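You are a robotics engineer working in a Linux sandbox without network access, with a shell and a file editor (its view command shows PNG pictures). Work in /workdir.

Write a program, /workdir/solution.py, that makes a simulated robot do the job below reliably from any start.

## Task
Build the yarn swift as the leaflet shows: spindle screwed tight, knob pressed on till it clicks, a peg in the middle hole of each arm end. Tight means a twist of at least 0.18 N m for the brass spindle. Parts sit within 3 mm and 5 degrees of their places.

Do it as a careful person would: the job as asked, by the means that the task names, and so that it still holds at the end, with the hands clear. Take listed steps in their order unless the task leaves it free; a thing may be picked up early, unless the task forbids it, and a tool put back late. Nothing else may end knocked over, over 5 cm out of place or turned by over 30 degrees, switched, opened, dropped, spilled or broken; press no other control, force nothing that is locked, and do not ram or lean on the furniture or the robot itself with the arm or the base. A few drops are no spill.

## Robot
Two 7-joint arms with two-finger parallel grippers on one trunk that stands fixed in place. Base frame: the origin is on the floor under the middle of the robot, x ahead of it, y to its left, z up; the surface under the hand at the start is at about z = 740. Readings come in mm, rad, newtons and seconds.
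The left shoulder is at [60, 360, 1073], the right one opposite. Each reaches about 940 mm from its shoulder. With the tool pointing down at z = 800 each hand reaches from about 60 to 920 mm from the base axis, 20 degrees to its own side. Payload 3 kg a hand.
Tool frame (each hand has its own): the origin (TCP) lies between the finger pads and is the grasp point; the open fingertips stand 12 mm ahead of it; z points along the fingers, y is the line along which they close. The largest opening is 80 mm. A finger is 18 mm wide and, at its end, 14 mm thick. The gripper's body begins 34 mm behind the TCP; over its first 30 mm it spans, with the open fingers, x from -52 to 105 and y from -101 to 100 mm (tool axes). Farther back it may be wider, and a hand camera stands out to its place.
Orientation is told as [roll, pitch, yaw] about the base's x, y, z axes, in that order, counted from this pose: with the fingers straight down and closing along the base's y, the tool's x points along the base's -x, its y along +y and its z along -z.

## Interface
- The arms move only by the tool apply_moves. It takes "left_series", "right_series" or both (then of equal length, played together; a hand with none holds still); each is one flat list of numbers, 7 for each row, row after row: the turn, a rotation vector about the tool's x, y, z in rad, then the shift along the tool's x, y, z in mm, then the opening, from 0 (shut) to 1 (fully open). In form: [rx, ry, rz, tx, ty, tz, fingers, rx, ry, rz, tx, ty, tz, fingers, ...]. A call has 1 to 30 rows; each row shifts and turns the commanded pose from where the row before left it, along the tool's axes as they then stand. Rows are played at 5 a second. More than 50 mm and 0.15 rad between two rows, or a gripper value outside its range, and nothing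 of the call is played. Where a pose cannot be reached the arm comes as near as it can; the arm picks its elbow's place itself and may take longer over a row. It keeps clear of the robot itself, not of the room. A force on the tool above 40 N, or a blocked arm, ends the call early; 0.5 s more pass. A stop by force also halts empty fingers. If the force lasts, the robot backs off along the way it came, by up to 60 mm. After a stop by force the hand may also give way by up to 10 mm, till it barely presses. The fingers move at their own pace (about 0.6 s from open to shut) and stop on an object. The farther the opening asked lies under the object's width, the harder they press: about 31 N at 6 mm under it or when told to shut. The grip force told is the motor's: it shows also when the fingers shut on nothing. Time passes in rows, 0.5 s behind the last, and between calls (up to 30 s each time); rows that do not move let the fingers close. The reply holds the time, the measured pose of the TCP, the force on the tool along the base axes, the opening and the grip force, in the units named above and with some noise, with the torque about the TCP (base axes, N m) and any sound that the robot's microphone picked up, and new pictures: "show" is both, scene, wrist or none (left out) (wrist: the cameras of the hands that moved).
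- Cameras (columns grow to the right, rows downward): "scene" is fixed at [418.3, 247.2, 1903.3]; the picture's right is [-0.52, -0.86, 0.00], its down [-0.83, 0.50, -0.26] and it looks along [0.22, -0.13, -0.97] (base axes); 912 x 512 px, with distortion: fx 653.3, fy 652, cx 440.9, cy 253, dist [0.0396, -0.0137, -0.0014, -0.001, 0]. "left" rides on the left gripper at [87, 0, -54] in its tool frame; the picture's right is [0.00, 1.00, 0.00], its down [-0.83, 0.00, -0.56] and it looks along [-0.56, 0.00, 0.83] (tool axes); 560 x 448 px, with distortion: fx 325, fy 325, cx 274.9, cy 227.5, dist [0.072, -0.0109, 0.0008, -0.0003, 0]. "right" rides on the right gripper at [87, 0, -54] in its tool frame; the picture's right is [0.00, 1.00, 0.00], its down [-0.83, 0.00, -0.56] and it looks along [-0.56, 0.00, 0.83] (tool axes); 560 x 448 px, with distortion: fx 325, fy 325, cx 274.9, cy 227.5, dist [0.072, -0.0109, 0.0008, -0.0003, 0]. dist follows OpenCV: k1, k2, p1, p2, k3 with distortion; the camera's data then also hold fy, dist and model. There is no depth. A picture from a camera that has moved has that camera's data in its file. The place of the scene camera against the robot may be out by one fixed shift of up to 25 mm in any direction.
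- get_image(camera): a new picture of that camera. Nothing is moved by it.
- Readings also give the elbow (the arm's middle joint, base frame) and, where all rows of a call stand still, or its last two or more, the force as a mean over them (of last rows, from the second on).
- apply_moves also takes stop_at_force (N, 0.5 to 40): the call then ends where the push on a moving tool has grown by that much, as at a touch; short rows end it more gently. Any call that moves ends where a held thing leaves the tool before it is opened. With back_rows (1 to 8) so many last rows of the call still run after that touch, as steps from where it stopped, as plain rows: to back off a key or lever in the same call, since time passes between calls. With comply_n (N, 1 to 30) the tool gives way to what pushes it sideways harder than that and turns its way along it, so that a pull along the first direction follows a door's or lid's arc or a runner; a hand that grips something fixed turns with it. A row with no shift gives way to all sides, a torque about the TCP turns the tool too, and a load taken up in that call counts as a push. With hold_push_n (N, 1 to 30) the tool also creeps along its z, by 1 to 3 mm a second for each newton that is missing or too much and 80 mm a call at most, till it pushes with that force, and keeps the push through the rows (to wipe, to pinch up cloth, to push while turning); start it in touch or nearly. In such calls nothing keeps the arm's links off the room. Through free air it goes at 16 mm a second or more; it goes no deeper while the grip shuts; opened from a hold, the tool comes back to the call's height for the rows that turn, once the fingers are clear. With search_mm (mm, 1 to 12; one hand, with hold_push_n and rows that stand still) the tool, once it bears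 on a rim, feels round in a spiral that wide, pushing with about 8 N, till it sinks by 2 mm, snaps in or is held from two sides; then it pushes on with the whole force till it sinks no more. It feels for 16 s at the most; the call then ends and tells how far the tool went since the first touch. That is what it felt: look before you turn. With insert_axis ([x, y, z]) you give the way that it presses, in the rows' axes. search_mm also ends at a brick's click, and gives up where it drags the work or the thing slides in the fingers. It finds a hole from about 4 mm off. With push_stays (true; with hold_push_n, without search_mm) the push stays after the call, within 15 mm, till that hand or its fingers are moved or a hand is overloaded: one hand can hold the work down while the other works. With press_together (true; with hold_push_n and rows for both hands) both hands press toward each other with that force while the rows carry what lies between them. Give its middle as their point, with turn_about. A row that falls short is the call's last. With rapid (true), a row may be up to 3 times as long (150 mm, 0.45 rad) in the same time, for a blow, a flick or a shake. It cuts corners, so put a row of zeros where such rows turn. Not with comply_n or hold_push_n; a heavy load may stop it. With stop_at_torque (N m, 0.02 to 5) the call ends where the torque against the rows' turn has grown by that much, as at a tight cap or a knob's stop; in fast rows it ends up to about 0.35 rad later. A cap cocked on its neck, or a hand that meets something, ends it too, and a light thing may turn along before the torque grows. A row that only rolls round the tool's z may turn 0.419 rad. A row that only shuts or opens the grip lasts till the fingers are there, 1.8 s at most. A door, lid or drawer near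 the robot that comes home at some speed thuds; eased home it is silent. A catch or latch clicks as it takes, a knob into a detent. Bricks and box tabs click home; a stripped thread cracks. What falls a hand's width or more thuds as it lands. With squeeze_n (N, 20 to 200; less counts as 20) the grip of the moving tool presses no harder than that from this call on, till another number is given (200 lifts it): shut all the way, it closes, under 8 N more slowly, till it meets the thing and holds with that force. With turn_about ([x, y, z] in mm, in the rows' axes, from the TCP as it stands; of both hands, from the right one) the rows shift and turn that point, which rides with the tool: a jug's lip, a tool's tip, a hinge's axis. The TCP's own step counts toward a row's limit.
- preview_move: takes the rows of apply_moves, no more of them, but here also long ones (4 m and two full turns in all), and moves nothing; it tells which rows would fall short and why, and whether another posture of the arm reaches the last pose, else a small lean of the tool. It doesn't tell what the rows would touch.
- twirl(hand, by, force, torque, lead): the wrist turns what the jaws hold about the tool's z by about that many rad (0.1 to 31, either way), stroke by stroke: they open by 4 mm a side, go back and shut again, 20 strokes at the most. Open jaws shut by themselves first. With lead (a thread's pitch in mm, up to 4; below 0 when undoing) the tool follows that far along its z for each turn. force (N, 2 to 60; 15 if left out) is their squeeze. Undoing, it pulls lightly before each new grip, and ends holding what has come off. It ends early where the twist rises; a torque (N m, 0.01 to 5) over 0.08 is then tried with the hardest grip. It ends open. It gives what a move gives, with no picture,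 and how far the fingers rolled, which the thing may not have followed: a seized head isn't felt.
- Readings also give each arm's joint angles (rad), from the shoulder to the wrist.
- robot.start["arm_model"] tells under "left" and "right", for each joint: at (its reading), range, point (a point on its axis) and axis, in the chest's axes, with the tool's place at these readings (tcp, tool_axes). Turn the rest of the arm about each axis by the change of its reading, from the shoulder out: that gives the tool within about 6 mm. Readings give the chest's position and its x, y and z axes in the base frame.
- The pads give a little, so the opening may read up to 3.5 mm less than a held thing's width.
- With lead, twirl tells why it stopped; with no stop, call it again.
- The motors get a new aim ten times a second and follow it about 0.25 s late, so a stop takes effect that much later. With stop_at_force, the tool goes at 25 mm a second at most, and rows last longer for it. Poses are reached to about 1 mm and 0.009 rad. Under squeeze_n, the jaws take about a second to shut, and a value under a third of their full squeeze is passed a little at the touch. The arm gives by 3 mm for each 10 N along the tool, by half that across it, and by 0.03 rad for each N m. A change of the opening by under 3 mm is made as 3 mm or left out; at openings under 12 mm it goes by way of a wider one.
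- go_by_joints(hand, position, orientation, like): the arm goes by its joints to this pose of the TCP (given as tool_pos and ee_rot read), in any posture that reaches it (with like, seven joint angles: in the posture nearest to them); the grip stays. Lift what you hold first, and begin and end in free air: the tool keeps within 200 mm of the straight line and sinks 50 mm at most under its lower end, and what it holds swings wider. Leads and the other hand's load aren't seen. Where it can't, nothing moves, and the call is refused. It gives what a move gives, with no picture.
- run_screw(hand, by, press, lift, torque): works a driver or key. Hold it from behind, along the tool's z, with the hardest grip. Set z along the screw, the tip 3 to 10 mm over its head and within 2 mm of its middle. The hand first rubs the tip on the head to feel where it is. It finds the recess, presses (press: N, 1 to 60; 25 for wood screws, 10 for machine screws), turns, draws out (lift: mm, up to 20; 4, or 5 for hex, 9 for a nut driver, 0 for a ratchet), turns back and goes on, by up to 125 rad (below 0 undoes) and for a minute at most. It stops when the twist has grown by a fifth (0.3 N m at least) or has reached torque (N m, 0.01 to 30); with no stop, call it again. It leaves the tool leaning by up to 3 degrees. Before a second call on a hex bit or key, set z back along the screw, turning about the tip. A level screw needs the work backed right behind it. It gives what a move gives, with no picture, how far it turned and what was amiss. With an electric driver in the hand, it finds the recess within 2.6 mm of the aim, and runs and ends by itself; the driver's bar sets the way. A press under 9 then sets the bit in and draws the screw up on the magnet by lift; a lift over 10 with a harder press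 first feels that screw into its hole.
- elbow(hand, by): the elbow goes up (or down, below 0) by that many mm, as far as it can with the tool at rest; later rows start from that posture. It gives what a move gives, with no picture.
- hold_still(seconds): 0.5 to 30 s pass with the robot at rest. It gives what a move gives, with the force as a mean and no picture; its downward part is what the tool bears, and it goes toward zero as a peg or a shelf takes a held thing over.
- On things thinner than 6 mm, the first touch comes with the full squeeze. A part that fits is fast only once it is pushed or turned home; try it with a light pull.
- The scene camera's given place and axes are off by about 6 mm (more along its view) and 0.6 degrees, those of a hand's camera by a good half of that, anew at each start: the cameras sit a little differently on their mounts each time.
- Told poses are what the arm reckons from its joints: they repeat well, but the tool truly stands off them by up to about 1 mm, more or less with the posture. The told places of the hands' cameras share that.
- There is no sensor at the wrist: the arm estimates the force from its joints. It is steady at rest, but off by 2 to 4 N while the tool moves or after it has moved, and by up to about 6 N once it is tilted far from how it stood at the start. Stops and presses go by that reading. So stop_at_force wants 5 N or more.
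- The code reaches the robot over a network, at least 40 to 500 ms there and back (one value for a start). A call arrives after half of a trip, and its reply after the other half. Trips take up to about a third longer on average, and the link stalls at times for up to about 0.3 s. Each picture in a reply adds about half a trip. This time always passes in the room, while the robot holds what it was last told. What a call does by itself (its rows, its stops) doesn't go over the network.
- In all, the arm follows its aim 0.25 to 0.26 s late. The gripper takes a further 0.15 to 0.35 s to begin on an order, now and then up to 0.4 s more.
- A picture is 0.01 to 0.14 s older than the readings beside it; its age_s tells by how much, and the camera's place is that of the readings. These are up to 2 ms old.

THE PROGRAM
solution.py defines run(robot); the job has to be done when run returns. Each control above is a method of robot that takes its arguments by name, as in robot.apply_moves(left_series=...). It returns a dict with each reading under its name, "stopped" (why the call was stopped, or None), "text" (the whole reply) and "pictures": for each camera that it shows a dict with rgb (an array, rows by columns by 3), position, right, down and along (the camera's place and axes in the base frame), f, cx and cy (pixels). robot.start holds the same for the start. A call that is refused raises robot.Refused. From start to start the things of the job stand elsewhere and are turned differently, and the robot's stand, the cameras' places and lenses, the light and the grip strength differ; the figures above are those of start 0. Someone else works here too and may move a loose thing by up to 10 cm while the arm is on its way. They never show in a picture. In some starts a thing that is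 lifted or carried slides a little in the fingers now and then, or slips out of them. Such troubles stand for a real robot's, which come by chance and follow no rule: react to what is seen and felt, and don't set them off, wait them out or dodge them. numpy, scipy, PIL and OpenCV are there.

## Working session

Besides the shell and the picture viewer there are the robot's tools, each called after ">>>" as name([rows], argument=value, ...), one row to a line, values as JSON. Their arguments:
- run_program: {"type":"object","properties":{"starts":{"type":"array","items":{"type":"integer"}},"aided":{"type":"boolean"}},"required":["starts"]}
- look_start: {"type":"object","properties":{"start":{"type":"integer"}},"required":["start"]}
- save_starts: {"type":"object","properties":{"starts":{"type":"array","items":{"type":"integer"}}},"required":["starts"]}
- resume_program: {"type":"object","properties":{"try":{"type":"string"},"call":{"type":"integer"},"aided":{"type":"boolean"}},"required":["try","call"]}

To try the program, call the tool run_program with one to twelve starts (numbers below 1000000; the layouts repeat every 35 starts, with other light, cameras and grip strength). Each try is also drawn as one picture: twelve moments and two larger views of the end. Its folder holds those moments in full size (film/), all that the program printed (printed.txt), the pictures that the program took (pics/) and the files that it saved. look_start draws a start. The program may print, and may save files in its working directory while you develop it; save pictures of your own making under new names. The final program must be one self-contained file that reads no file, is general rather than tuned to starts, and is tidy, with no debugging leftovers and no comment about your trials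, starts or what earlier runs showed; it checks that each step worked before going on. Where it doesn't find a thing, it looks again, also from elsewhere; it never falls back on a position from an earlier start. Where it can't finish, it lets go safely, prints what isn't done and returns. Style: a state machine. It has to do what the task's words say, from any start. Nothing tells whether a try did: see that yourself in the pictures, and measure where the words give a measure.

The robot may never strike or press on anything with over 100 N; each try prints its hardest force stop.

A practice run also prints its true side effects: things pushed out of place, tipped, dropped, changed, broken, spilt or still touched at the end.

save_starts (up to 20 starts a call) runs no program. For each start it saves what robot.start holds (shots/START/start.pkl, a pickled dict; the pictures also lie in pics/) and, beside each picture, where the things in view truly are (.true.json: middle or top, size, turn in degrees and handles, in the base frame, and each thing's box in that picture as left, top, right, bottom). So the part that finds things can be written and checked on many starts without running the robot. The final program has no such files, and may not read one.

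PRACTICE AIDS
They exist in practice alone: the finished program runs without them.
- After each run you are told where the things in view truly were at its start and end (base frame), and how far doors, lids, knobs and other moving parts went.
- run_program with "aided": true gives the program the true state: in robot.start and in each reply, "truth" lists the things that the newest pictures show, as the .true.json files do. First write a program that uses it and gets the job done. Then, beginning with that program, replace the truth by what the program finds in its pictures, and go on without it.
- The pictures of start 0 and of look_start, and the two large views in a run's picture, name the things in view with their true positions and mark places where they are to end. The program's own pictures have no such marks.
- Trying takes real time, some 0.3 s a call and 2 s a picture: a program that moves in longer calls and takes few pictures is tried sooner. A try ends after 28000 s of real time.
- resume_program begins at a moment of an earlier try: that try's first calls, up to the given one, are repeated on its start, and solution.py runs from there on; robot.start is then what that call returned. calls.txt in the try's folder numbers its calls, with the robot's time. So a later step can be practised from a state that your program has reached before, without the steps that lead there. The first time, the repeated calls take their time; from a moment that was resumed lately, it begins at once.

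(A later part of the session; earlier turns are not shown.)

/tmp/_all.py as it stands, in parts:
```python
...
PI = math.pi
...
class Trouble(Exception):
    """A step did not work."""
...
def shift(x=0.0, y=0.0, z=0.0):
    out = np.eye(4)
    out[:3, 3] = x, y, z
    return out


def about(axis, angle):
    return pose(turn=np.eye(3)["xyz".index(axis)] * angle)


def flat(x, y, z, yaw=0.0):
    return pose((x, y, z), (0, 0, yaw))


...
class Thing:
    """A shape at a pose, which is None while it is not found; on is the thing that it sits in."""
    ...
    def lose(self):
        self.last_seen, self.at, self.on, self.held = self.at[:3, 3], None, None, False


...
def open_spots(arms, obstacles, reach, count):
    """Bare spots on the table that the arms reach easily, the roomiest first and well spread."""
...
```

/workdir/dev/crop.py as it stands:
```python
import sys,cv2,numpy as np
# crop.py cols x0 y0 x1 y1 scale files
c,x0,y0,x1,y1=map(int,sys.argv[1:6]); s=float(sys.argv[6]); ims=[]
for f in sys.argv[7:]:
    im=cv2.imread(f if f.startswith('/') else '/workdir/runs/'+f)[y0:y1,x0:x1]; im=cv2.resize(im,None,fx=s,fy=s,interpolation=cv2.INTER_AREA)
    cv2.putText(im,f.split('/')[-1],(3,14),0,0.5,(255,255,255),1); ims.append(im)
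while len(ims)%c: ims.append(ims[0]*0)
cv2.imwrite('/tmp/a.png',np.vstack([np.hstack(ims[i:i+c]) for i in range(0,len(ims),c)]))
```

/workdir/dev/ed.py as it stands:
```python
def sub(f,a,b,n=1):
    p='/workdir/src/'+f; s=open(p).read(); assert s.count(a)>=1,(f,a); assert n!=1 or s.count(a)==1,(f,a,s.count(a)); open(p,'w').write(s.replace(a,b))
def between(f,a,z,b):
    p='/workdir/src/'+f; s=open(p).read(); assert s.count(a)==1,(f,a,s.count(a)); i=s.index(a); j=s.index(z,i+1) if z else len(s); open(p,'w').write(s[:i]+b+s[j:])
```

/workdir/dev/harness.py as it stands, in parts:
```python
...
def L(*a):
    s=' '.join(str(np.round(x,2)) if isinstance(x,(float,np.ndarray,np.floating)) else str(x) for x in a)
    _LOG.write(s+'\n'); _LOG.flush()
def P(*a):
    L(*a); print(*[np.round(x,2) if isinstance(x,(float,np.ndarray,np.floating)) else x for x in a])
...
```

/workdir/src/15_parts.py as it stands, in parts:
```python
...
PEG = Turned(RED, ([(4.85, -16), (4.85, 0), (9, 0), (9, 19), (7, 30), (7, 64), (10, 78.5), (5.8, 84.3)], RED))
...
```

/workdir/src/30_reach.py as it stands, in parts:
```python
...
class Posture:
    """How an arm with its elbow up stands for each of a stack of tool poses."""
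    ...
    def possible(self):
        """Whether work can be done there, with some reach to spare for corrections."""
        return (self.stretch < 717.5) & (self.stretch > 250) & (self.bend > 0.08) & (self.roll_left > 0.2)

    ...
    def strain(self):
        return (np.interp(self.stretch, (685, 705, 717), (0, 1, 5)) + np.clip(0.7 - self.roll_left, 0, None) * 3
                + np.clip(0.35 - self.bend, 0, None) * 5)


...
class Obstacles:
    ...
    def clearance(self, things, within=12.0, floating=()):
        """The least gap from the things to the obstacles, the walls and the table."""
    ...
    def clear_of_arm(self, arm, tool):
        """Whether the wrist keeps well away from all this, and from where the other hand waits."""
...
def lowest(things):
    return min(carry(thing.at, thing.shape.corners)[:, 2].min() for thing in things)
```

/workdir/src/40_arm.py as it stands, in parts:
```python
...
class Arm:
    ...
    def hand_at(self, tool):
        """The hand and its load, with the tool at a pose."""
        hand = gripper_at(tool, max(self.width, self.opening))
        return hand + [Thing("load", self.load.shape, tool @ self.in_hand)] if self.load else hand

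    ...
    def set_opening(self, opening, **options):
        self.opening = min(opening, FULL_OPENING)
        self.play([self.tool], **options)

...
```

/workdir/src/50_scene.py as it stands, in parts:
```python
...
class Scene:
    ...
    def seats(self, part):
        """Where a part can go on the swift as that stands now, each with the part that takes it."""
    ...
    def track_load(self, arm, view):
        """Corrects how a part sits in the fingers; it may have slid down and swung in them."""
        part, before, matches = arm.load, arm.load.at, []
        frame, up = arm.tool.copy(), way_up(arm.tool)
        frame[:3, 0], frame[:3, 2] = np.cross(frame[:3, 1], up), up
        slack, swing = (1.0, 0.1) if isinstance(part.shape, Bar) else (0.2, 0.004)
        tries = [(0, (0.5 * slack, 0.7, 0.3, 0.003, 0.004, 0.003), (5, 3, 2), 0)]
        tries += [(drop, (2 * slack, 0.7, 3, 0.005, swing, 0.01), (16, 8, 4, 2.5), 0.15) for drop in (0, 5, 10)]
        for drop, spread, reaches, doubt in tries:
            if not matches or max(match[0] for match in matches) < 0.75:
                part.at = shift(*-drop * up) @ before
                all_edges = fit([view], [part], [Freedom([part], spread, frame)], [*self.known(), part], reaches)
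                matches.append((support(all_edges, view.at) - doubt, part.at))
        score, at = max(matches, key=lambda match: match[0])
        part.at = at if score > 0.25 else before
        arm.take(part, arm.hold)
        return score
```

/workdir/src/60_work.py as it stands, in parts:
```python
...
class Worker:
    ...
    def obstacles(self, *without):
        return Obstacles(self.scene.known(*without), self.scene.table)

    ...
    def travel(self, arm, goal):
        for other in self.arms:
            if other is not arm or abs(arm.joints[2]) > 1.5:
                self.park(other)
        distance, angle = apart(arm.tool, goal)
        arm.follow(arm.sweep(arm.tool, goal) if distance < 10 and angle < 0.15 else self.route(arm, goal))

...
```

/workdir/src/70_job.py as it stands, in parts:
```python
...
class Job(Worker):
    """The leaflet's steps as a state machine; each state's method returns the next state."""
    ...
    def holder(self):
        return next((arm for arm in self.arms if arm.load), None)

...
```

```bash
cd /workdir/dev && python - <<'EOF'
from ed import *
sub('50_scene.py','''        slack, swing = (1.0, 0.1) if isinstance(part.shape, Bar) else (0.2, 0.004)
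''','''        slack, swing = 1.0 if isinstance(part.shape, Bar) else 0.2, 0.004 if part.shape is PEG else 0.1
''')
EOF
cat > drop.py <<'EOF'

# ======== dev: lets parts fall on purpose, to practise the recovery
EVENTS=None
_op=Job.on_place
def op(s):
    global EVENTS
    arm,part,sc=s.holder(),s.part,s.scene
    if EVENTS is None:
        s.rng=np.random.default_rng(int(s.robot.start['pictures']['left']['rgb'].sum()))
        EVENTS={}
        for i in s.rng.choice(8,3,replace=False):
            p=sc.parts[i]; EVENTS[p]=str(s.rng.choice(['side','flip','path','path'])) if p in sc.bars else 'path'
        P('EVENTS',[(p.name,e) for p,e in EVENTS.items()])
    e=EVENTS.get(part)
    if e is None: return _op(s)
    if e=='path':
        goal=s.site if part is sc.lower_foot else sc.seats(part)[0][0]
        f=s.rng.uniform(0.3,1); d=(goal[:3,3]-part.at[:3,3])*f+np.r_[s.rng.normal(size=2)*15,0]; d[2]=0
        t=shift(*d)@arm.tool
        while s.obstacles().clearance(arm.hand_at(t),19)<18: t=shift(z=10)@t
        del EVENTS[part]
        s.travel(arm,t)
    else:
        q=arm.hold.grasp.quarters; best=None
        for spot in open_spots([arm],s.obstacles(),160,6):
            for sg,yaw in itertools.product((1,-1),np.arange(8)*PI/4):
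                at=flat(*spot,yaw)@about('x',sg*0.87)@part.shape.rests[q].at
                if q and (at@about('x',0))[2,2]>0: continue
                t=at@inverse(arm.in_hand); t=shift(z=sc.table.z+8-lowest(arm.hand_at(t)))@t; Po=Posture(arm,t)
                if Po.possible()[0] and Po.bend[0]>0.2 and s.obstacles().clear_of_arm(arm,t):
                    c=s.obstacles().clearance([Thing('b',part.shape,shift(z=60)@t@arm.in_hand@shift(z=-60)),*arm.hand_at(t)],30,arm.hand_at(t))-Po.strain()[0]
                    if best is None or c>best[0]: best=c,t
        if e=='flip' and not q: EVENTS[part]='side'
        else: del EVENTS[part]
        s.travel(arm,best[1])
    L('DROP',part.name,e)
    arm.load=None; part.lose(); arm.set_opening(70)
    L('!! dropped',part.name); raise Trouble('dropped '+part.name)
Job.on_place=op
EOF
cd .. && ./mk harness drop
```

```text
(no output)
```

>>> run_program(starts=[16,17,18,19,20,22,23,24])

```text
start 16: the program ran to its end; ended at 290 s after 101 calls; force stops 0; side effects: none; picture: runs/031_start16/film.png
truly, at the start (base frame, mm): 
truly, at the end (base frame, mm): 
EVENTS [('peg', 'path'), ('upper foot', 'path'), ('knob', 'path')]
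place: dropped upper foot
pick: no hand can bring the upper foot to its place
pick: no hand can bring the upper foot to its place
pick: no hand can bring the upper foot to its place
pick: no hand can bring the upper foot to its place
pick: no hand can bring the upper foot to its place
pick: no hand can bring the upper foot to its place
pick: no hand can bring the upper foot to its place
pick: no hand can bring the upper foot to its place
pick: no hand can bring the upper foot to its place
Not done: upper foot not fitted; spindle not fitted; lower arm not fitted; upper arm not fitted; knob not fitted; peg not fitted; peg not fitted; peg not fitted; peg not fitted; spindle not tight; knob not clicked; last check not passed

start 17: the program ran to its end; ended at 560 s after 231 calls; force stops 0; side effects: none; picture: runs/031_start17/film.png
truly, at the start (base frame, mm): 
truly, at the end (base frame, mm): 
EVENTS [('lower arm', 'path'), ('peg', 'path'), ('upper foot', 'side')]
place: dropped upper foot
place: the spindle did not go in
place: the spindle is not seen where it was put
pick: the spindle is not where it was
pick: no hand can bring the spindle to its place
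pick: no hand can bring the spindle to its place
pick: no hand can bring the spindle to its place
pick: no hand can bring the spindle to its place
pick: no hand can bring the spindle to its place
pick: no hand can bring the spindle to its place
pick: no hand can bring the spindle to its place
pick: no hand can bring the spindle to its place
Not done: spindle not fitted; lower arm not fitted; upper arm not fitted; knob not fitted; peg not fitted; peg not fitted; peg not fitted; peg not fitted; spindle not tight; knob not clicked; last check not passed

start 18: the program ran to its end; ended at 387 s after 172 calls; force stops 0; side effects: none; picture: runs/031_start18/film.png
truly, at the start (base frame, mm): 
truly, at the end (base frame, mm): 
EVENTS [('spindle', 'path'), ('upper arm', 'path'), ('lower foot', 'flip')]
place: dropped lower foot
place: dropped spindle
place: the spindle did not go in
place: the spindle is not seen where it was put
pick: no hand can bring the spindle to its place
pick: no hand can bring the spindle to its place
pick: no hand can bring the spindle to its place
pick: no hand can bring the spindle to its place
pick: no hand can bring the spindle to its place
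pick: no hand can bring the spindle to its place
pick: no hand can bring the spindle to its place
Not done: spindle not fitted; lower arm not fitted; upper arm not fitted; knob not fitted; peg not fitted; peg not fitted; peg not fitted; peg not fitted; spindle not tight; knob not clicked; last check not passed

start 19: the program ran to its end; ended at 576 s after 252 calls; force stops 0; side effects: none; picture: runs/031_start19/film.png
truly, at the start (base frame, mm): 
truly, at the end (base frame, mm): 
EVENTS [('lower arm', 'path'), ('spindle', 'path'), ('peg', 'path')]
place: dropped spindle
screw: the feet have moved
place: dropped lower arm
pass: the hands cannot meet to turn the lower arm over
pass: the hands cannot meet to turn the lower arm over
pass: the hands cannot meet to turn the lower arm over
pass: the hands cannot meet to turn the lower arm over
pass: the hands cannot meet to turn the lower arm over
pass: the hands cannot meet to turn the lower arm over
pass: the hands cannot meet to turn the lower arm over
pass: the hands cannot meet to turn the lower arm over
pass: the hands cannot meet to turn the lower arm over
Not done: lower arm not fitted; upper arm not fitted; knob not fitted; peg not fitted; peg not fitted; peg not fitted; peg not fitted; knob not clicked; last check not passed

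start 20: the program ran to its end; ended at 479 s after 167 calls; force stops 0; side effects: none; picture: runs/031_start20/film.png
truly, at the start (base frame, mm): 
truly, at the end (base frame, mm): 
pick: the lower foot is not where it was
EVENTS [('lower foot', 'side'), ('spindle', 'path'), ('lower arm', 'path')]
place: dropped lower foot
place: the upper foot is not seen where it was put
place: dropped spindle
pick: no hand can bring the spindle to its place
pick: no hand can bring the spindle to its place
pick: no hand can bring the spindle to its place
pick: no hand can bring the spindle to its place
pick: no hand can bring the spindle to its place
pick: no hand can bring the spindle to its place
pick: no hand can bring the spindle to its place
pick: no hand can bring the spindle to its place
pick: no hand can bring the spindle to its place
pick: no hand can bring the spindle to its place
Not done: spindle not fitted; lower arm not fitted; upper arm not fitted; knob not fitted; peg not fitted; peg not fitted; peg not fitted; peg not fitted; spindle not tight; knob not clicked; last check not passed

start 22: the program ran to its end; ended at 1130 s after 419 calls; force stops 0; side effects: none; picture: runs/031_start22/film.png
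truly, at the start (base frame, mm): 
truly, at the end (base frame, mm): lower foot middle [636.0, -2.0, 750.0], turned -175.0 degrees; upper foot middle [635.0, -1.0, 750.0], turned -85.0 degrees; swift arm middle [636.0, -1.0, 801.0], turned -175.0 degrees; swift arm middle [635.0, -1.0, 801.0], turned -85.0 degrees; yarn peg middle [596.0, -174.0, 798.0], turned -95.0 degrees; yarn peg middle [625.0, -247.0, 798.0], turned -95.0 degrees; yarn peg middle [666.0, -180.0, 798.0], turned -95.0 degrees; yarn peg middle [695.0, -253.0, 798.0], turned -95.0 degrees; brass spindle middle [636.0, -2.0, 783.0], turned -64.0 degrees; top knob middle [632.0, -63.0, 824.0], turned -100.0 degrees; peg block middle [668.0, -215.0, 752.0], turned -95.0 degrees
EVENTS [('lower arm', 'flip'), ('knob', 'path'), ('spindle', 'path')]
place: dropped spindle
place: dropped lower arm
place: dropped lower arm
place: dropped knob
search: the knob is not to be seen
search: the knob is not to be seen
Not done: knob not fitted; peg not fitted; peg not fitted; peg not fitted; peg not fitted; knob not clicked; last check not passed

start 23: the program ran to its end; ended at 1128 s after 323 calls; force stops 0; side effects: none; picture: runs/031_start23/film.png
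truly, at the start (base frame, mm): 
truly, at the end (base frame, mm): 
EVENTS [('knob', 'path'), ('lower arm', 'path'), ('peg', 'path')]
place: dropped lower arm
search: the lower arm is not to be seen
HARNESS CAP 324

start 24: the program ran to its end; ended at 1079 s after 369 calls; force stops 0; side effects: none; picture: runs/031_start24/film.png
truly, at the start (base frame, mm): 
truly, at the end (base frame, mm): lower foot middle [576.0, 135.0, 750.0], turned -167.0 degrees; upper foot middle [575.0, 135.0, 750.0], turned -77.0 degrees; swift arm middle [576.0, 135.0, 801.0], turned 14.0 degrees; swift arm middle [576.0, 135.0, 801.0], turned -76.0 degrees; yarn peg middle [559.0, -36.0, 798.0], turned -93.0 degrees; yarn peg middle [590.0, -107.0, 798.0], turned -93.0 degrees; yarn peg middle [629.0, -39.0, 798.0], turned -93.0 degrees; yarn peg middle [660.0, -111.0, 798.0], turned -93.0 degrees; brass spindle middle [576.0, 135.0, 783.0], turned 169.0 degrees; top knob middle [578.0, 117.0, 824.0], turned 102.0 degrees; peg block middle [632.0, -75.0, 752.0], turned -93.0 degrees
EVENTS [('lower arm', 'path'), ('knob', 'path'), ('spindle', 'path')]
place: dropped spindle
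place: dropped lower arm
place: dropped knob
search: the knob is not to be seen
pick: the knob is not where it was
search: the knob is not to be seen
Not done: knob not fitted; peg not fitted; peg not fitted; peg not fitted; peg not fitted; knob not clicked; last check not passed
```

```bash
cd /workdir; grep -h REAL runs/031*/log.txt | tr '\n' ' '; dev/ctx 031_start17 'spindle did not' 1 34 0 150 | grep -v '^ track [^su]\|^==\| mv[12] '; dev/ctx 031_start18 'spindle did not' 1 26 0 150 | grep -v '^ track [^su]\|^==\| mv[12] '
```

```text
REAL 461.19 REAL 743.27 REAL 551.06 REAL 877.47 REAL 677.99 REAL 1478.82 REAL 1509.62 REAL 1329.33 #98 mv17 r {sf8} t209 [589.5 180.6 756.6] F [-1.6 -1.3 3.2] w 27.1 q [0.67 1.12 0.19] stopped in row 17: FORCE
 LOWER spindle in 1 [ 0.1 -0.5 -0.7]
#100 mv6 r {sf15} t212 [589.9 180.7 786. ] F [-1.4 0.1 1.3] w 47.2 q [0.67 1.06 0.19]
#101 mv3 r t214 [589.1 181. 826.5] F [-1.9 0.7 0.7] w 79.9 q [0.66 0.98 0.2 ]
 track spindle True 0.74/118 sup 0.7 vague 0.09 d [-1.27 0.9 0. ] [0.71 0. 0. ]
 plan spindle r(3,49|w8 l15 g10 c1) > r(3,49|w8 l75 g10 c2)
#103 mv8 r t216 [564.4 156.9 829.7] F [-1.3 -0.9 4.4] w 79.9 q [0.62 0.76 0.19]
 track spindle True 0.77/105 sup 0.7 vague 0.15 d [0.16 0.03 0. ] [-0.87 -0. -0. ]
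#105 mv4 r t218 [562.9 158.3 829.8] F [-0.3 -1. 2.6] w 27.4 q [0.64 0.76 0.17]
#106 mv15 r {sf10} t222 [563.6 157.4 759.9] F [-1.2 -1. 2.9] w 27.4 q [0.66 0.9 0.14]
#108 mv6 r {sf25} t225 [563.6 157.1 784. ] F [ 1.1 0.3 -0.1] w 7.3 q [0.65 0.85 0.16]
 load spindle 0.68 d(tool) [-0.08 -0.13 -0.27] [-0.01 -0.02 -0.04]
 plan spindle r(3,49|w8 l15 g10 c1) > r(3,49|w8 l75 g10 c2)
#111 mv30 r t233 [626.3 -25.8 859.9] F [-2.8 1.4 -1.2] w 7.3 q [-0.04 1.04 0.44]
#112 mv5 r t235 [632.1 -45. 838.7] F [-1.3 -0.2 -2.8] w 7.3 q [-0.05 1.2 0.44]
 load spindle 0.57 d(tool) [-2.91 0.15 1.28] [-0.01 0.7 -0.02]
 track upper foot True 0.87/72 sup 0.83 vague 0.16 d [ 1.73 -0.85 0. ] [ 0. 0. -0.17]
#114 mv3 r t236 [592.6 -3.2 838.5] F [-0.6 -0.2 -1. ] w 7.3 q [-0.02 1.09 0.47]
 load spindle 0.67 d(tool) [ 0.04 -0.13 -0.02] [-0. -0.02 -0.01]
#120 mv10 r {sf8} t242 [592.2 -3.6 825.2] F [-1.2 1. -0.4] w 7.3 q [-0.02 1.11 0.46] stopped in row 7: FORCE
#121 mv3 r {hp10, 'search_mm': 3} t260 [589.9 -1.3 824.1] F [-3.4 -2.3 7.4] w 7.3 q [-0.02 1.11 0.46] the right tool went since the first touch: [-2.6
#122 mv5 r {sf8} t261 [590.2 -1. 824.2] F [-3. 0.8 1.4] w 7.3 q [-0.01 1.12 0.46] stopped in row 3: FORCE
 LOWER spindle in 3 [-3.2 0.3 5.5]
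#123 mv3 r {sf15} t262 [589.5 -1.2 833.8] F [-3. -1.1 -1.5] w 7.3 q [-0.02 1.09 0.46]
!! the spindle did not go in
 plan spindle r(3,49|w8 l15 g10 c2) > r(3,49|w8 l75 g10 c2)
#101 mv12 r t210 [587.1 109. 828. ] F [ 0.6 -1. 0.8] w 79.8 q [0.32 0.86 0.44]
 track spindle True 0.73/103 sup 0.41 vague 0.16 d [-0.57 0.32 0. ] [-0.27 -0. -0. ]
#103 mv4 r t211 [586.5 109.3 828.7] F [ 0.5 -0.3 -0.5] w 28.2 q [0.32 0.86 0.44]
#104 mv15 r {sf10} t215 [586.4 109.1 758.8] F [ 1.3 -0.3 -0.6] w 28.2 q [0.35 1. 0.42]
#106 mv6 r {sf25} t218 [586.5 108.8 782.9] F [-0.2 -0.3 -3.2] w 7.6 q [0.34 0.95 0.43]
 load spindle 0.57 d(tool) [ 0. -0.44 0.01] [-0.01 0.02 -0.03]
 plan spindle r(3,49|w8 l15 g10 c2) > r(3,49|w8 l75 g10 c2)
#109 mv30 r t227 [ 655.9 -138.2 859.7] F [ 4.1 -0.5 -4.9] w 7.6 q [-0.06 0.95 0.22]
#110 mv7 r t229 [ 668.8 -183. 838.8] F [ 1.5 -0.4 -5.4] w 7.6 q [-0.12 1.12 0.19]
 load spindle 0.53 d(tool) [-2.21 0.74 3.1 ] [-0.03 2.5 0.02]
 track upper foot True 0.94/73 sup 0.94 vague 0.17 d [-0.57 0.24 0. ] [0. 0. 0.01]
#112 mv3 r t230 [ 633.9 -134.3 838.9] F [ 3.3 -1.6 -5.2] w 7.6 q [-0.06 0.98 0.2 ]
 load spindle 0.6 d(tool) [-0.35 0.05 1.09] [0.01 0.8 0.02]
#118 mv10 r {sf8} t236 [ 633.4 -135.5 824.7] F [ 2.9 -1.8 -1.9] w 7.6 q [-0.06 1. 0.2 ] stopped in row 6: FORCE
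#119 mv3 r {hp10, 'search_mm': 3} t254 [ 636.7 -135.7 823.1] F [1.1 2.3 1.6] w 7.6 q [-0.07 1. 0.21] the right tool went since the first touch: [3.0, 
#120 mv5 r {sf8} t255 [ 637.4 -136.6 823.2] F [ 2.2 0.1 -2.5] w 7.6 q [-0.07 1.02 0.21] stopped in row 2: FORCE
 LOWER spindle in 3 [3.7 2.4 5.8]
#121 mv3 r {sf15} t256 [ 636.2 -137.3 832.8] F [ 3.2 -0.4 -6.3] w 7.6 q [-0.08 0.99 0.21]
!! the spindle did not go in
```

```bash
cd /workdir && ls runs/031_start17/l*.jpg runs/031_start18/l*.jpg | sed 's/.*\///' | tr '\n' ' '; python dev/crop.py 5 380 0 740 720 0.65 031_start17/l110.jpg 031_start17/l113.jpg 031_start17/l116.jpg 031_start18/l111.jpg 031_start18/l114.jpg
```

```text
l042.jpg l044.jpg l058.jpg l075.jpg l077.jpg l080.jpg l095.jpg l097.jpg l110.jpg l113.jpg l116.jpg l126.jpg l128.jpg l130.jpg l133.jpg l039.jpg l056.jpg l058.jpg l061.jpg l076.jpg l093.jpg l095.jpg l108.jpg l111.jpg l114.jpg l124.jpg l126.jpg l129.jpg l132.jpg 
```

View /tmp/a.png

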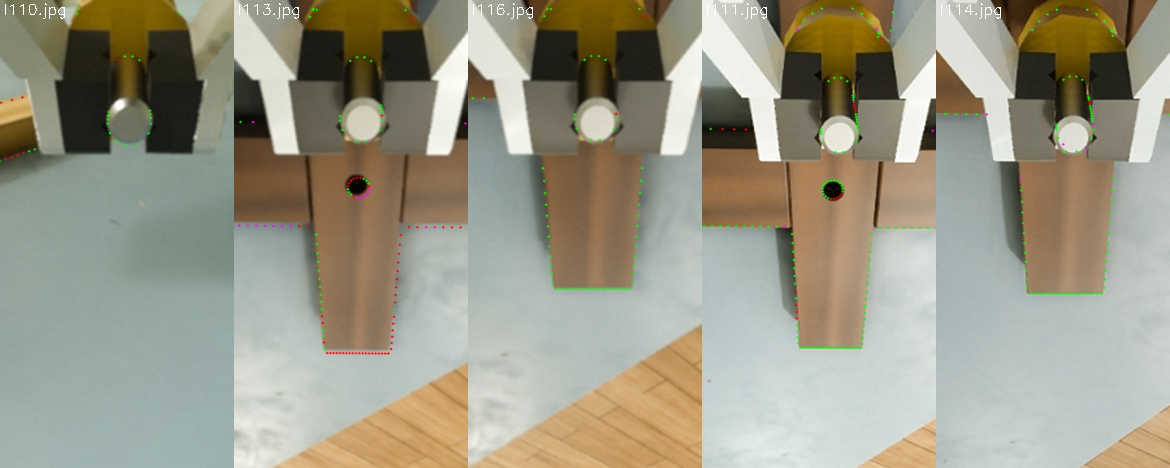

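```bash
cd /workdir && wc -l src/* && cat src/00_head.py src/10_shapes.py src/15_parts.py
```

```text
  104 src/00_head.py
  158 src/10_shapes.py
  124 src/15_parts.py
  321 src/20_vision.py
  163 src/25_finding.py
  101 src/30_reach.py
  150 src/35_plan.py
  152 src/40_arm.py
  230 src/50_scene.py
  183 src/60_work.py
  295 src/70_job.py
 1981 total
"""Builds the yarn swift: two crossed feet, brass spindle, two crossed arms, knob, four pegs.

The hand cameras calibrate themselves on the parts and find each part by fitting its shape to
the edges in the pictures.  A state machine takes the leaflet's steps in order, checks each one
and repeats what failed.  Units are mm, rad and N; a pose is a 4 x 4 matrix in the base frame.
"""
import contextlib
import copy
import itertools
import math
import re
from collections import Counter, namedtuple
from enum import Enum, auto
from functools import cached_property

import cv2
import numpy as np
from numpy.linalg import inv as inverse
from scipy.optimize import linprog
from scipy.spatial import ConvexHull, cKDTree
from scipy.spatial.transform import Rotation

PI = math.pi
UP = np.array([0.0, 0.0, 1.0])
HANDS = ("left", "right")


class Trouble(Exception):
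    """A step did not work."""


# ---------------------------------------------------------------- poses

def pose(point=(0, 0, 0), turn=(0, 0, 0)):
    out = np.eye(4)
    out[:3, :3] = cv2.Rodrigues(np.array(turn, float))[0]
    out[:3, 3] = point
    return out


def shift(x=0.0, y=0.0, z=0.0):
    out = np.eye(4)
    out[:3, 3] = x, y, z
    return out


def about(axis, angle):
    return pose(turn=np.eye(3)["xyz".index(axis)] * angle)


def flat(x, y, z, yaw=0.0):
    return pose((x, y, z), (0, 0, yaw))


def carry(frame, points):
    return np.asarray(points, float) @ frame[:3, :3].T + frame[:3, 3]


def turn_of(frame):
    return Rotation.from_matrix(frame[:3, :3]).as_rotvec()


def yaw_of(frame):
    return math.atan2(frame[1, 0], frame[0, 0])


def tilt_of(frame):
    return math.acos(np.clip(frame[2, 2], -1, 1))


def wrap(angle, period=2 * PI):
    return (angle + period / 2) % period - period / 2


def unit(vectors):
    vectors = np.asarray(vectors, float)
    return vectors / np.maximum(np.linalg.norm(vectors, axis=-1, keepdims=True), 1e-9)


def apart(a, b):
    """Distance and angle between two poses."""
    step = inverse(a) @ b
    return np.linalg.norm(step[:3, 3]), np.linalg.norm(turn_of(step))


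DOWN = about("y", PI)


def tool_at(point, yaw=0.0, pitch=0.0):
    """Fingers down, camera looking toward yaw; a positive pitch swings the fingertips back."""
    return flat(*point, yaw) @ about("y", pitch) @ DOWN


def way_up(tools):
    """The steepest direction that runs along the pads."""
    return unit(UP - tools[..., 2:3, 1] * tools[..., :3, 1])


def raised(tools, height=70.0):
    """Tool poses drawn back upward along their pads; by default to where the hand hovers."""
    out = np.array(tools)
    out[..., :3, 3] += height * way_up(out)
    return out


# ---------------------------------------------------------------- shapes

# Tint of each stuff against the table: log red/green, log green/blue, log brightness.
TABLE, BEECH, WALNUT, RED, BRASS, STEEL, RUBBER, PLASTIC, PAPER, YARN, BORE = range(11)
METALS = (BRASS, STEEL)
TINTS = np.array([[0, 0, 0], [0.27, 0.42, 0.15], [0.45, 0.5, -0.7], [0.8, 0.7, -0.4],
                  [0.25, 0.7, 0.2], [0.05, 0.1, 0.1], [0.08, 0.08, -1.2], [0.08, 0.08, 0.3],
                  [0.12, 0.12, 0.45], [-0.6, 0.05, -0.1], [0.3, 0.4, -2.5]])


class Solid:
    """A convex piece of a shape."""

    def __init__(self, corners, stuff):
        self.corners = np.array(corners, float)
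        self.stuff = stuff
        hull = ConvexHull(self.corners)
        self.planes = np.unique(hull.equations.round(6), axis=0)
        self.triangles = self.corners[hull.simplices]
        self.middle = self.corners.mean(0)
        self.radius = np.linalg.norm(self.corners - self.middle, axis=1).max()


def box(xs, ys, zs, stuff):
    return Solid(list(itertools.product(xs, ys, zs)), stuff)


def circle(count):
    angles = (np.arange(count) + 0.5) * 2 * PI / count
    return np.c_[np.cos(angles), np.sin(angles), np.zeros(count)]


class Shape:
    """Convex solids, and points along the edges that a picture may show.

    An edge point is a row: place, direction, the normals of its two faces, stuff inside and
    stuff outside.  The last is -1 unless the edge is a mark on a face, like a hole's rim.
    """

    def __init__(self, stuff, solids=()):
        self.stuff, self.solids = stuff, list(solids)
        self.edges = np.zeros((0, 14))
        self.flanks = np.zeros((0, 5))
        self.spins, self.rests, self.grasps, self.far_grasps = np.eye(4)[None], [], [], []
        self.play = np.zeros(6)

    @cached_property
    def corners(self):
        return np.vstack([solid.corners for solid in self.solids])

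    @cached_property
    def core(self):
        """Points well inside the shape."""
        return np.vstack([solid.middle + share * (solid.corners - solid.middle)
                          for solid in self.solids for share in (0.3, 0.6)])

    @cached_property
    def skin(self):
        """Points all over the shape's surface."""
        spacing = 20 if self.stuff in (PAPER, PLASTIC) else 6
        points = [self.corners]
        for triangle in np.vstack([solid.triangles for solid in self.solids]):
            count = int(np.linalg.norm(triangle - triangle[[1, 2, 0]], axis=1).max() / spacing * 1.5) + 1
            shares = [(i, j, count - i - j) for i in range(count + 1) for j in range(count + 1 - i)]
            points.append(np.array(shares) @ triangle / count)
        points = np.vstack(points)
        return points[np.unique(np.round(points / spacing), axis=0, return_index=True)[1]]

    def add_edge(self, places, directions, first, second, inside, outside=-1):
        rows = np.zeros((len(places), 14))
        rows[:, :3], rows[:, 3:6], rows[:, 6:9], rows[:, 9:12] = places, directions, first, second
        rows[:, 12:] = inside, outside
        self.edges = np.vstack([self.edges, rows])

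    def add_line(self, a, b, first, second, stuff, spacing=4.0):
        a, b = np.array(a, float), np.array(b, float)
        count = int(np.clip(np.linalg.norm(b - a) / spacing + 0.37, 3, 40))
        share = (np.arange(count)[:, None] + 0.75) / (count + 0.5)
        self.add_edge(a + share * (b - a), unit(b - a), first, second, stuff)

    def add_prism(self, outline, width, stuff):
        """Edges of an outline in x and z, counterclockwise, drawn out along y."""
        corners = np.array([(x, 0, z) for x, z in outline], float)
        sides = np.roll(corners, -1, 0) - corners
        normals = unit(np.c_[sides[:, 2], sides[:, 1], -sides[:, 0]])
        half = np.array([0, width / 2, 0])
        for i, corner in enumerate(corners):
            if sides[i - 1] @ normals[i] > 1e-6:
                self.add_line(corner - half, corner + half, normals[i - 1], normals[i], stuff, 2.0)
            if np.linalg.norm(sides[i]) > 4:
                for side in (half, -half):
                    self.add_line(corner + side, corner + sides[i] + side, normals[i], unit(side), stuff)

    def add_mark(self, middle, radius, facing, inside, outside):
        ring = circle(20)
        self.add_edge(np.array(middle) + radius * ring, np.cross(UP, ring), facing * UP, ring,
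                      inside, outside)

    def add_turned(self, profile, stuff):
        """A body of revolution about z; the profile lists radius and height from below."""
        corners = np.array([(0, profile[0][1]), *profile, (0, profile[-1][1])], float)
        sides = np.diff(corners, axis=0)
        normals = unit(np.c_[sides[:, 1], -sides[:, 0]])
        for i in range(1, len(corners) - 1):
            (radius, z), (next_radius, next_z) = corners[i], corners[i + 1]
            if sides[i - 1] @ normals[i] > 1e-6:
                ring = circle(32 if radius > 7 else 14)
                faces = [n[0] * ring + n[1] * UP for n in normals[i - 1:i + 1]]
                self.add_edge(radius * ring + z * UP, np.cross(UP, ring), *faces, stuff)
            if next_z > z:
                ring = circle(12)
                self.solids.append(Solid(np.r_[radius * ring + z * UP, next_radius * ring + next_z * UP], stuff))
                count = int((next_z - z) / 2 + 0.87)
                for share in (np.arange(count) + 0.5) / count:
                    self.flanks = np.vstack([self.flanks, [*(corners[i] + share * sides[i]), *normals[i], stuff]])

    def outline(self, eye):
        """The edge points that bound the shape, or mark it, as seen from eye."""
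        edges = self.edges
        sight = unit(eye - edges[:, :3])
        first, second = (sight * edges[:, 6:9]).sum(1), (sight * edges[:, 9:12]).sum(1)
        found = [edges[np.where(edges[:, 13] >= 0, first > 0.3, first * second < 0)]]
        radius, z, out, up, stuff = self.flanks.T
        cosine = (out * radius - up * (eye[2] - z)) / (out * max(math.hypot(*eye[:2]), 1e-6))
        seen = abs(cosine) < 0.95
        radius, z, out, up, stuff = self.flanks[seen].T
        for side in (1, -1):
            angle = math.atan2(eye[1], eye[0]) + side * np.arccos(cosine[seen])
            c, s = np.cos(angle), np.sin(angle)
            normal = np.c_[out * c, out * s, up]
            found.append(np.c_[radius * c, radius * s, z, -up * c, -up * s, out,
                               normal, normal, stuff, np.full(len(z), -1)])
        return np.vstack(found)

    def depth_along(self, eye, rays):
        """How far each unit ray runs until it meets the shape, and the stuff there."""
        depth, stuff = np.full(len(rays), np.inf), np.zeros(len(rays), int)
        for solid in self.solids:
            offset = solid.middle - eye
            near = np.flatnonzero(offset @ offset - np.maximum(rays @ offset, 0) ** 2 < solid.radius ** 2)
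            if len(near):
                rate = rays[near] @ solid.planes[:, :3].T + 1e-12
                meet = -(solid.planes[:, :3] @ eye + solid.planes[:, 3]) / rate
                enter = np.where(rate < 0, meet, 0).max(1)
                hit = (enter < np.where(rate > 0, meet, np.inf).min(1)) & (enter < depth[near])
                depth[near[hit]], stuff[near[hit]] = enter[hit], solid.stuff
        return depth, stuff

    def gap_to(self, points, within=np.inf):
        """A lower bound of each point's distance from the shape, capped at within."""
        gap = np.full(len(points), within, float)
        for solid in self.solids:
            near = np.flatnonzero(((points - solid.middle) ** 2).sum(1) < (solid.radius + within) ** 2)
            if len(near):
                beyond = (points[near] @ solid.planes[:, :3].T + solid.planes[:, 3]).max(1)
                gap[near] = np.minimum(gap[near], beyond)
        return gap

# ---------------------------------------------------------------- the parts

# A way to lie on the table: pose, size of the part that a top view shows, yaws worth a try.
Rest = namedtuple("Rest", "at length width height yaws")


class Grasp:
    """The tool's pose on a part; only a firm grasp may fit the part.

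    A grasp of an overturned bar comes from so many quarter turns round the bar's length.
    """

    def __init__(self, tool, width, cost, firm, quarters=0):
        self.tool, self.width, self.cost, self.firm, self.quarters = tool, width, cost, firm, quarters


def spins(count):
    return np.array([about("z", 2 * PI * i / count) for i in range(count)])


class Bar(Shape):
    """A bar with a half-lap notch; its origin is the middle of its underside as it is fitted."""

    def __init__(self, length, width, height, notch_up, stuff, holes):
        end, lap, half = length / 2, width / 2 + 0.6, height / 2
        sides = (-width / 2, width / 2)
        super().__init__(stuff, [box((-end, -lap), sides, (0, height), stuff), box((lap, end), sides, (0, height), stuff),
                                 box((-lap, lap), sides, (0, half) if notch_up else (half, height), stuff)])
        outline = [(-end, 0), (end, 0), (end, height), (lap, height), (lap, half), (-lap, half),
                   (-lap, height), (-end, height)]
        self.add_prism(outline if notch_up else [(-x, height - z) for x, z in outline], width, stuff)
        for x, radius in holes:
            self.add_mark((x, 0, half if notch_up and x == 0 else height), radius, 1, BORE, stuff)
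        self.spins = spins(2)
        self.play = (0.4, 0.4, 0, 0, 0, 0.03)
        for quarters in (0, 1, 2, -1):
            across, up = (height, width) if quarters % 2 else (width, height)
            lying = shift(z=up / 2) @ about("x", quarters * PI / 2) @ shift(z=-half)
            self.rests.append(Rest(lying, length, across, up, 1))
            offsets = [*np.arange(lap + 13, end - 10, 18)] + [0] * (quarters == 0)
            for offset, lean in itertools.product(offsets, np.radians((0, 12, -12, 24, -24, 36, -36))):
                tips = 12 * math.cos(lean) + 9.5 * abs(math.sin(lean))
                for x in {offset, -offset}:
                    tool = inverse(lying) @ tool_at((x, 0, tips + 2.5), 0, lean)
                    cost = abs(offset - lap - 13) / 10 + (x < 0) * 0.5 + 7 * abs(lean)
                    self.grasps.append(Grasp(tool, across, cost, offset < lap + 35 and not quarters, quarters))
        self.far_grasps = self.grasps


class Turned(Shape):
    """A body of revolution about z."""

    def __init__(self, stuff, *sections):
        super().__init__(stuff)
        for profile, own_stuff in sections:
            self.add_turned(profile, own_stuff)
        self.spins = spins(24)
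        self.play = (0.4, 0.4, 0.3, 0.01, 0.01, 0)

    def add_grasps(self, z, width, cost, firm, leans, back=0.0):
        """Grasps across the axis at height z; each lean is from the axis, in degrees, with its cost."""
        for lean, extra in leans.items():
            for angle in {lean, -lean}:
                tool = tool_at((0, 0, z), 0, math.radians(angle)) @ shift(z=-back)
                self.grasps.append(Grasp(tool, width, cost + extra, firm))

    def add_far_grasps(self, z, width, leans, back):
        """Grasps with the very fingertips, at finely spaced leans."""
        self.far_grasps += [Grasp(tool_at((0, 0, z), 0, math.radians(angle)) @ shift(z=-back), width, 5, False)
                            for lean in leans for angle in {lean, -lean}]


LYING = about("y", PI / 2)
END_FOR_END = shift(z=32) @ about("x", PI)

LOWER_FOOT = Bar(220, 40, 20, True, WALNUT, [])
LOWER_FOOT.add_mark((0, 0, 10), 8.1, 1, BRASS, WALNUT)
LOWER_FOOT.add_mark((0, 0, 10), 4, 1, BORE, BRASS)
UPPER_FOOT = Bar(220, 40, 20, False, WALNUT, [(0, 4.7)])
ARM_HOLES = [(0, 4.4)] + [(side * x, 5.3) for side in (1, -1) for x in (85, 110, 135)]
LOWER_ARM = Bar(310, 32, 18, True, BEECH, ARM_HOLES)
UPPER_ARM = Bar(310, 32, 18, False, BEECH, ARM_HOLES)

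SPINDLE = Turned(BRASS, ([(3.8, -15.5), (3.8, 0)], STEEL),
                 ([(15.7, 0), (15.7, 4), (14, 4), (14, 28), (15.7, 28), (15.7, 32)], BRASS),
                 ([(3.9, 32), (3.9, 62.5)], STEEL))
SPINDLE.rests = [Rest(shift(-16, 0, 15.7) @ LYING, 32, 31, 31, 8)]
SPINDLE.add_grasps(48, 7.8, 0, True, {0: 0, 15: 1, 30: 1, 45: 1, 60: 1, 75: 1}, back=3)
SPINDLE.add_grasps(52, 7.8, 3, False, {45: 1, 60: 1, 90: 0, 105: 1, 120: 2}, back=6)
SPINDLE.add_grasps(16, 28, 0, False, {90: 0})
SPINDLE.add_grasps(16, 31.4, 2, False, {45: 2, 60: 1, 75: 0, 105: 0, 120: 1, 135: 2}, back=4)
SPINDLE.grasps += [Grasp(shift(z=16) @ about("x", side * PI / 2) @ shift(z=-back), 32, cost, False)
                   for side in (1, -1) for back, cost in ((18, 2), (21.5, 6))]
SPINDLE.far_grasps = SPINDLE.grasps[-4:]
SPINDLE.add_far_grasps(16, 31.4, range(50, 131, 5), back=6)
SPINDLE.add_far_grasps(55, 7.8, range(50, 91, 5), back=7)
SPINDLE.add_far_grasps(-12, 7.6, range(90, 131, 5), back=7)

KNOB = Turned(RED, ([(11.2, 0), (11.2, 9.4), (12.5, 9.4), (14.1, 20.8), (8.9, 28.5)], RED))
KNOB.rests = [Rest(np.eye(4), 26, 26, 28, 1), Rest(shift(-14, 0, 11.1) @ about("y", 1.43), 28, 26, 26, 8),
              Rest(shift(z=28.5) @ about("y", PI), 26, 26, 28, 1)]
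KNOB.add_grasps(17, 28, 0, True, {0: 0})
KNOB.add_grasps(18, 28, 0, True, {15: 2, 30: 5, 45: 8, 60: 9, 75: 10}, back=3)
KNOB.add_grasps(19, 28, 3, False, {45: 3, 135: 3, 150: 1, 165: 1}, back=7)
KNOB.add_far_grasps(19.5, 28, range(5, 180, 5), back=7)

PEG = Turned(RED, ([(4.85, -16), (4.85, 0), (9, 0), (9, 19), (7, 30), (7, 64), (10, 78.5), (5.8, 84.3)], RED))
PEG.rests = [Rest(shift(-40, 0, 9) @ about("y", 1.557), 88, 17, 18, 2)]
PEG.add_grasps(57, 14, 0, True, {0: 0, 15: 2, 30: 4, 45: 6})
PEG.add_grasps(47, 14, 5, True, {60: 1, 75: 0, 90: 1}, back=8)

BLOCK = Shape(BEECH, [box((-100, 100), (-60, 60), (0, 24), BEECH)])
BLOCK.add_prism([(-100, 0), (100, 0), (100, 24), (-100, 24)], 120, BEECH)
BLOCK.add_mark((75, 35, 24), 5.75, 1, BORE, BEECH)
BLOCK.rests = [Rest(np.eye(4), 200, 120, 24, 2)]
SPINDLE_SLOT = shift(75, 35, 24)
PEG_SLOTS = [shift(x, y, 24) for x, y in ((-75, 35), (-40, -35), (-5, 35), (30, -35))]

LEAFLET_SIDE = [(0, 0), (200, 0), (140, 300)]
LEAFLET = Shape(PAPER, [Solid([(x, y, z) for x, z in LEAFLET_SIDE for y in (-210, 210)], PAPER)])
LEAFLET.add_prism(LEAFLET_SIDE, 420, PAPER)
LEAFLET.edges = LEAFLET.edges[LEAFLET.edges[:, 0] < LEAFLET.edges[:, 2] * 140 / 300 + 1]
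YARN_BALL = Turned(YARN, ([(40, 0), (60, 25), (60, 70), (40, 95)], YARN))
```

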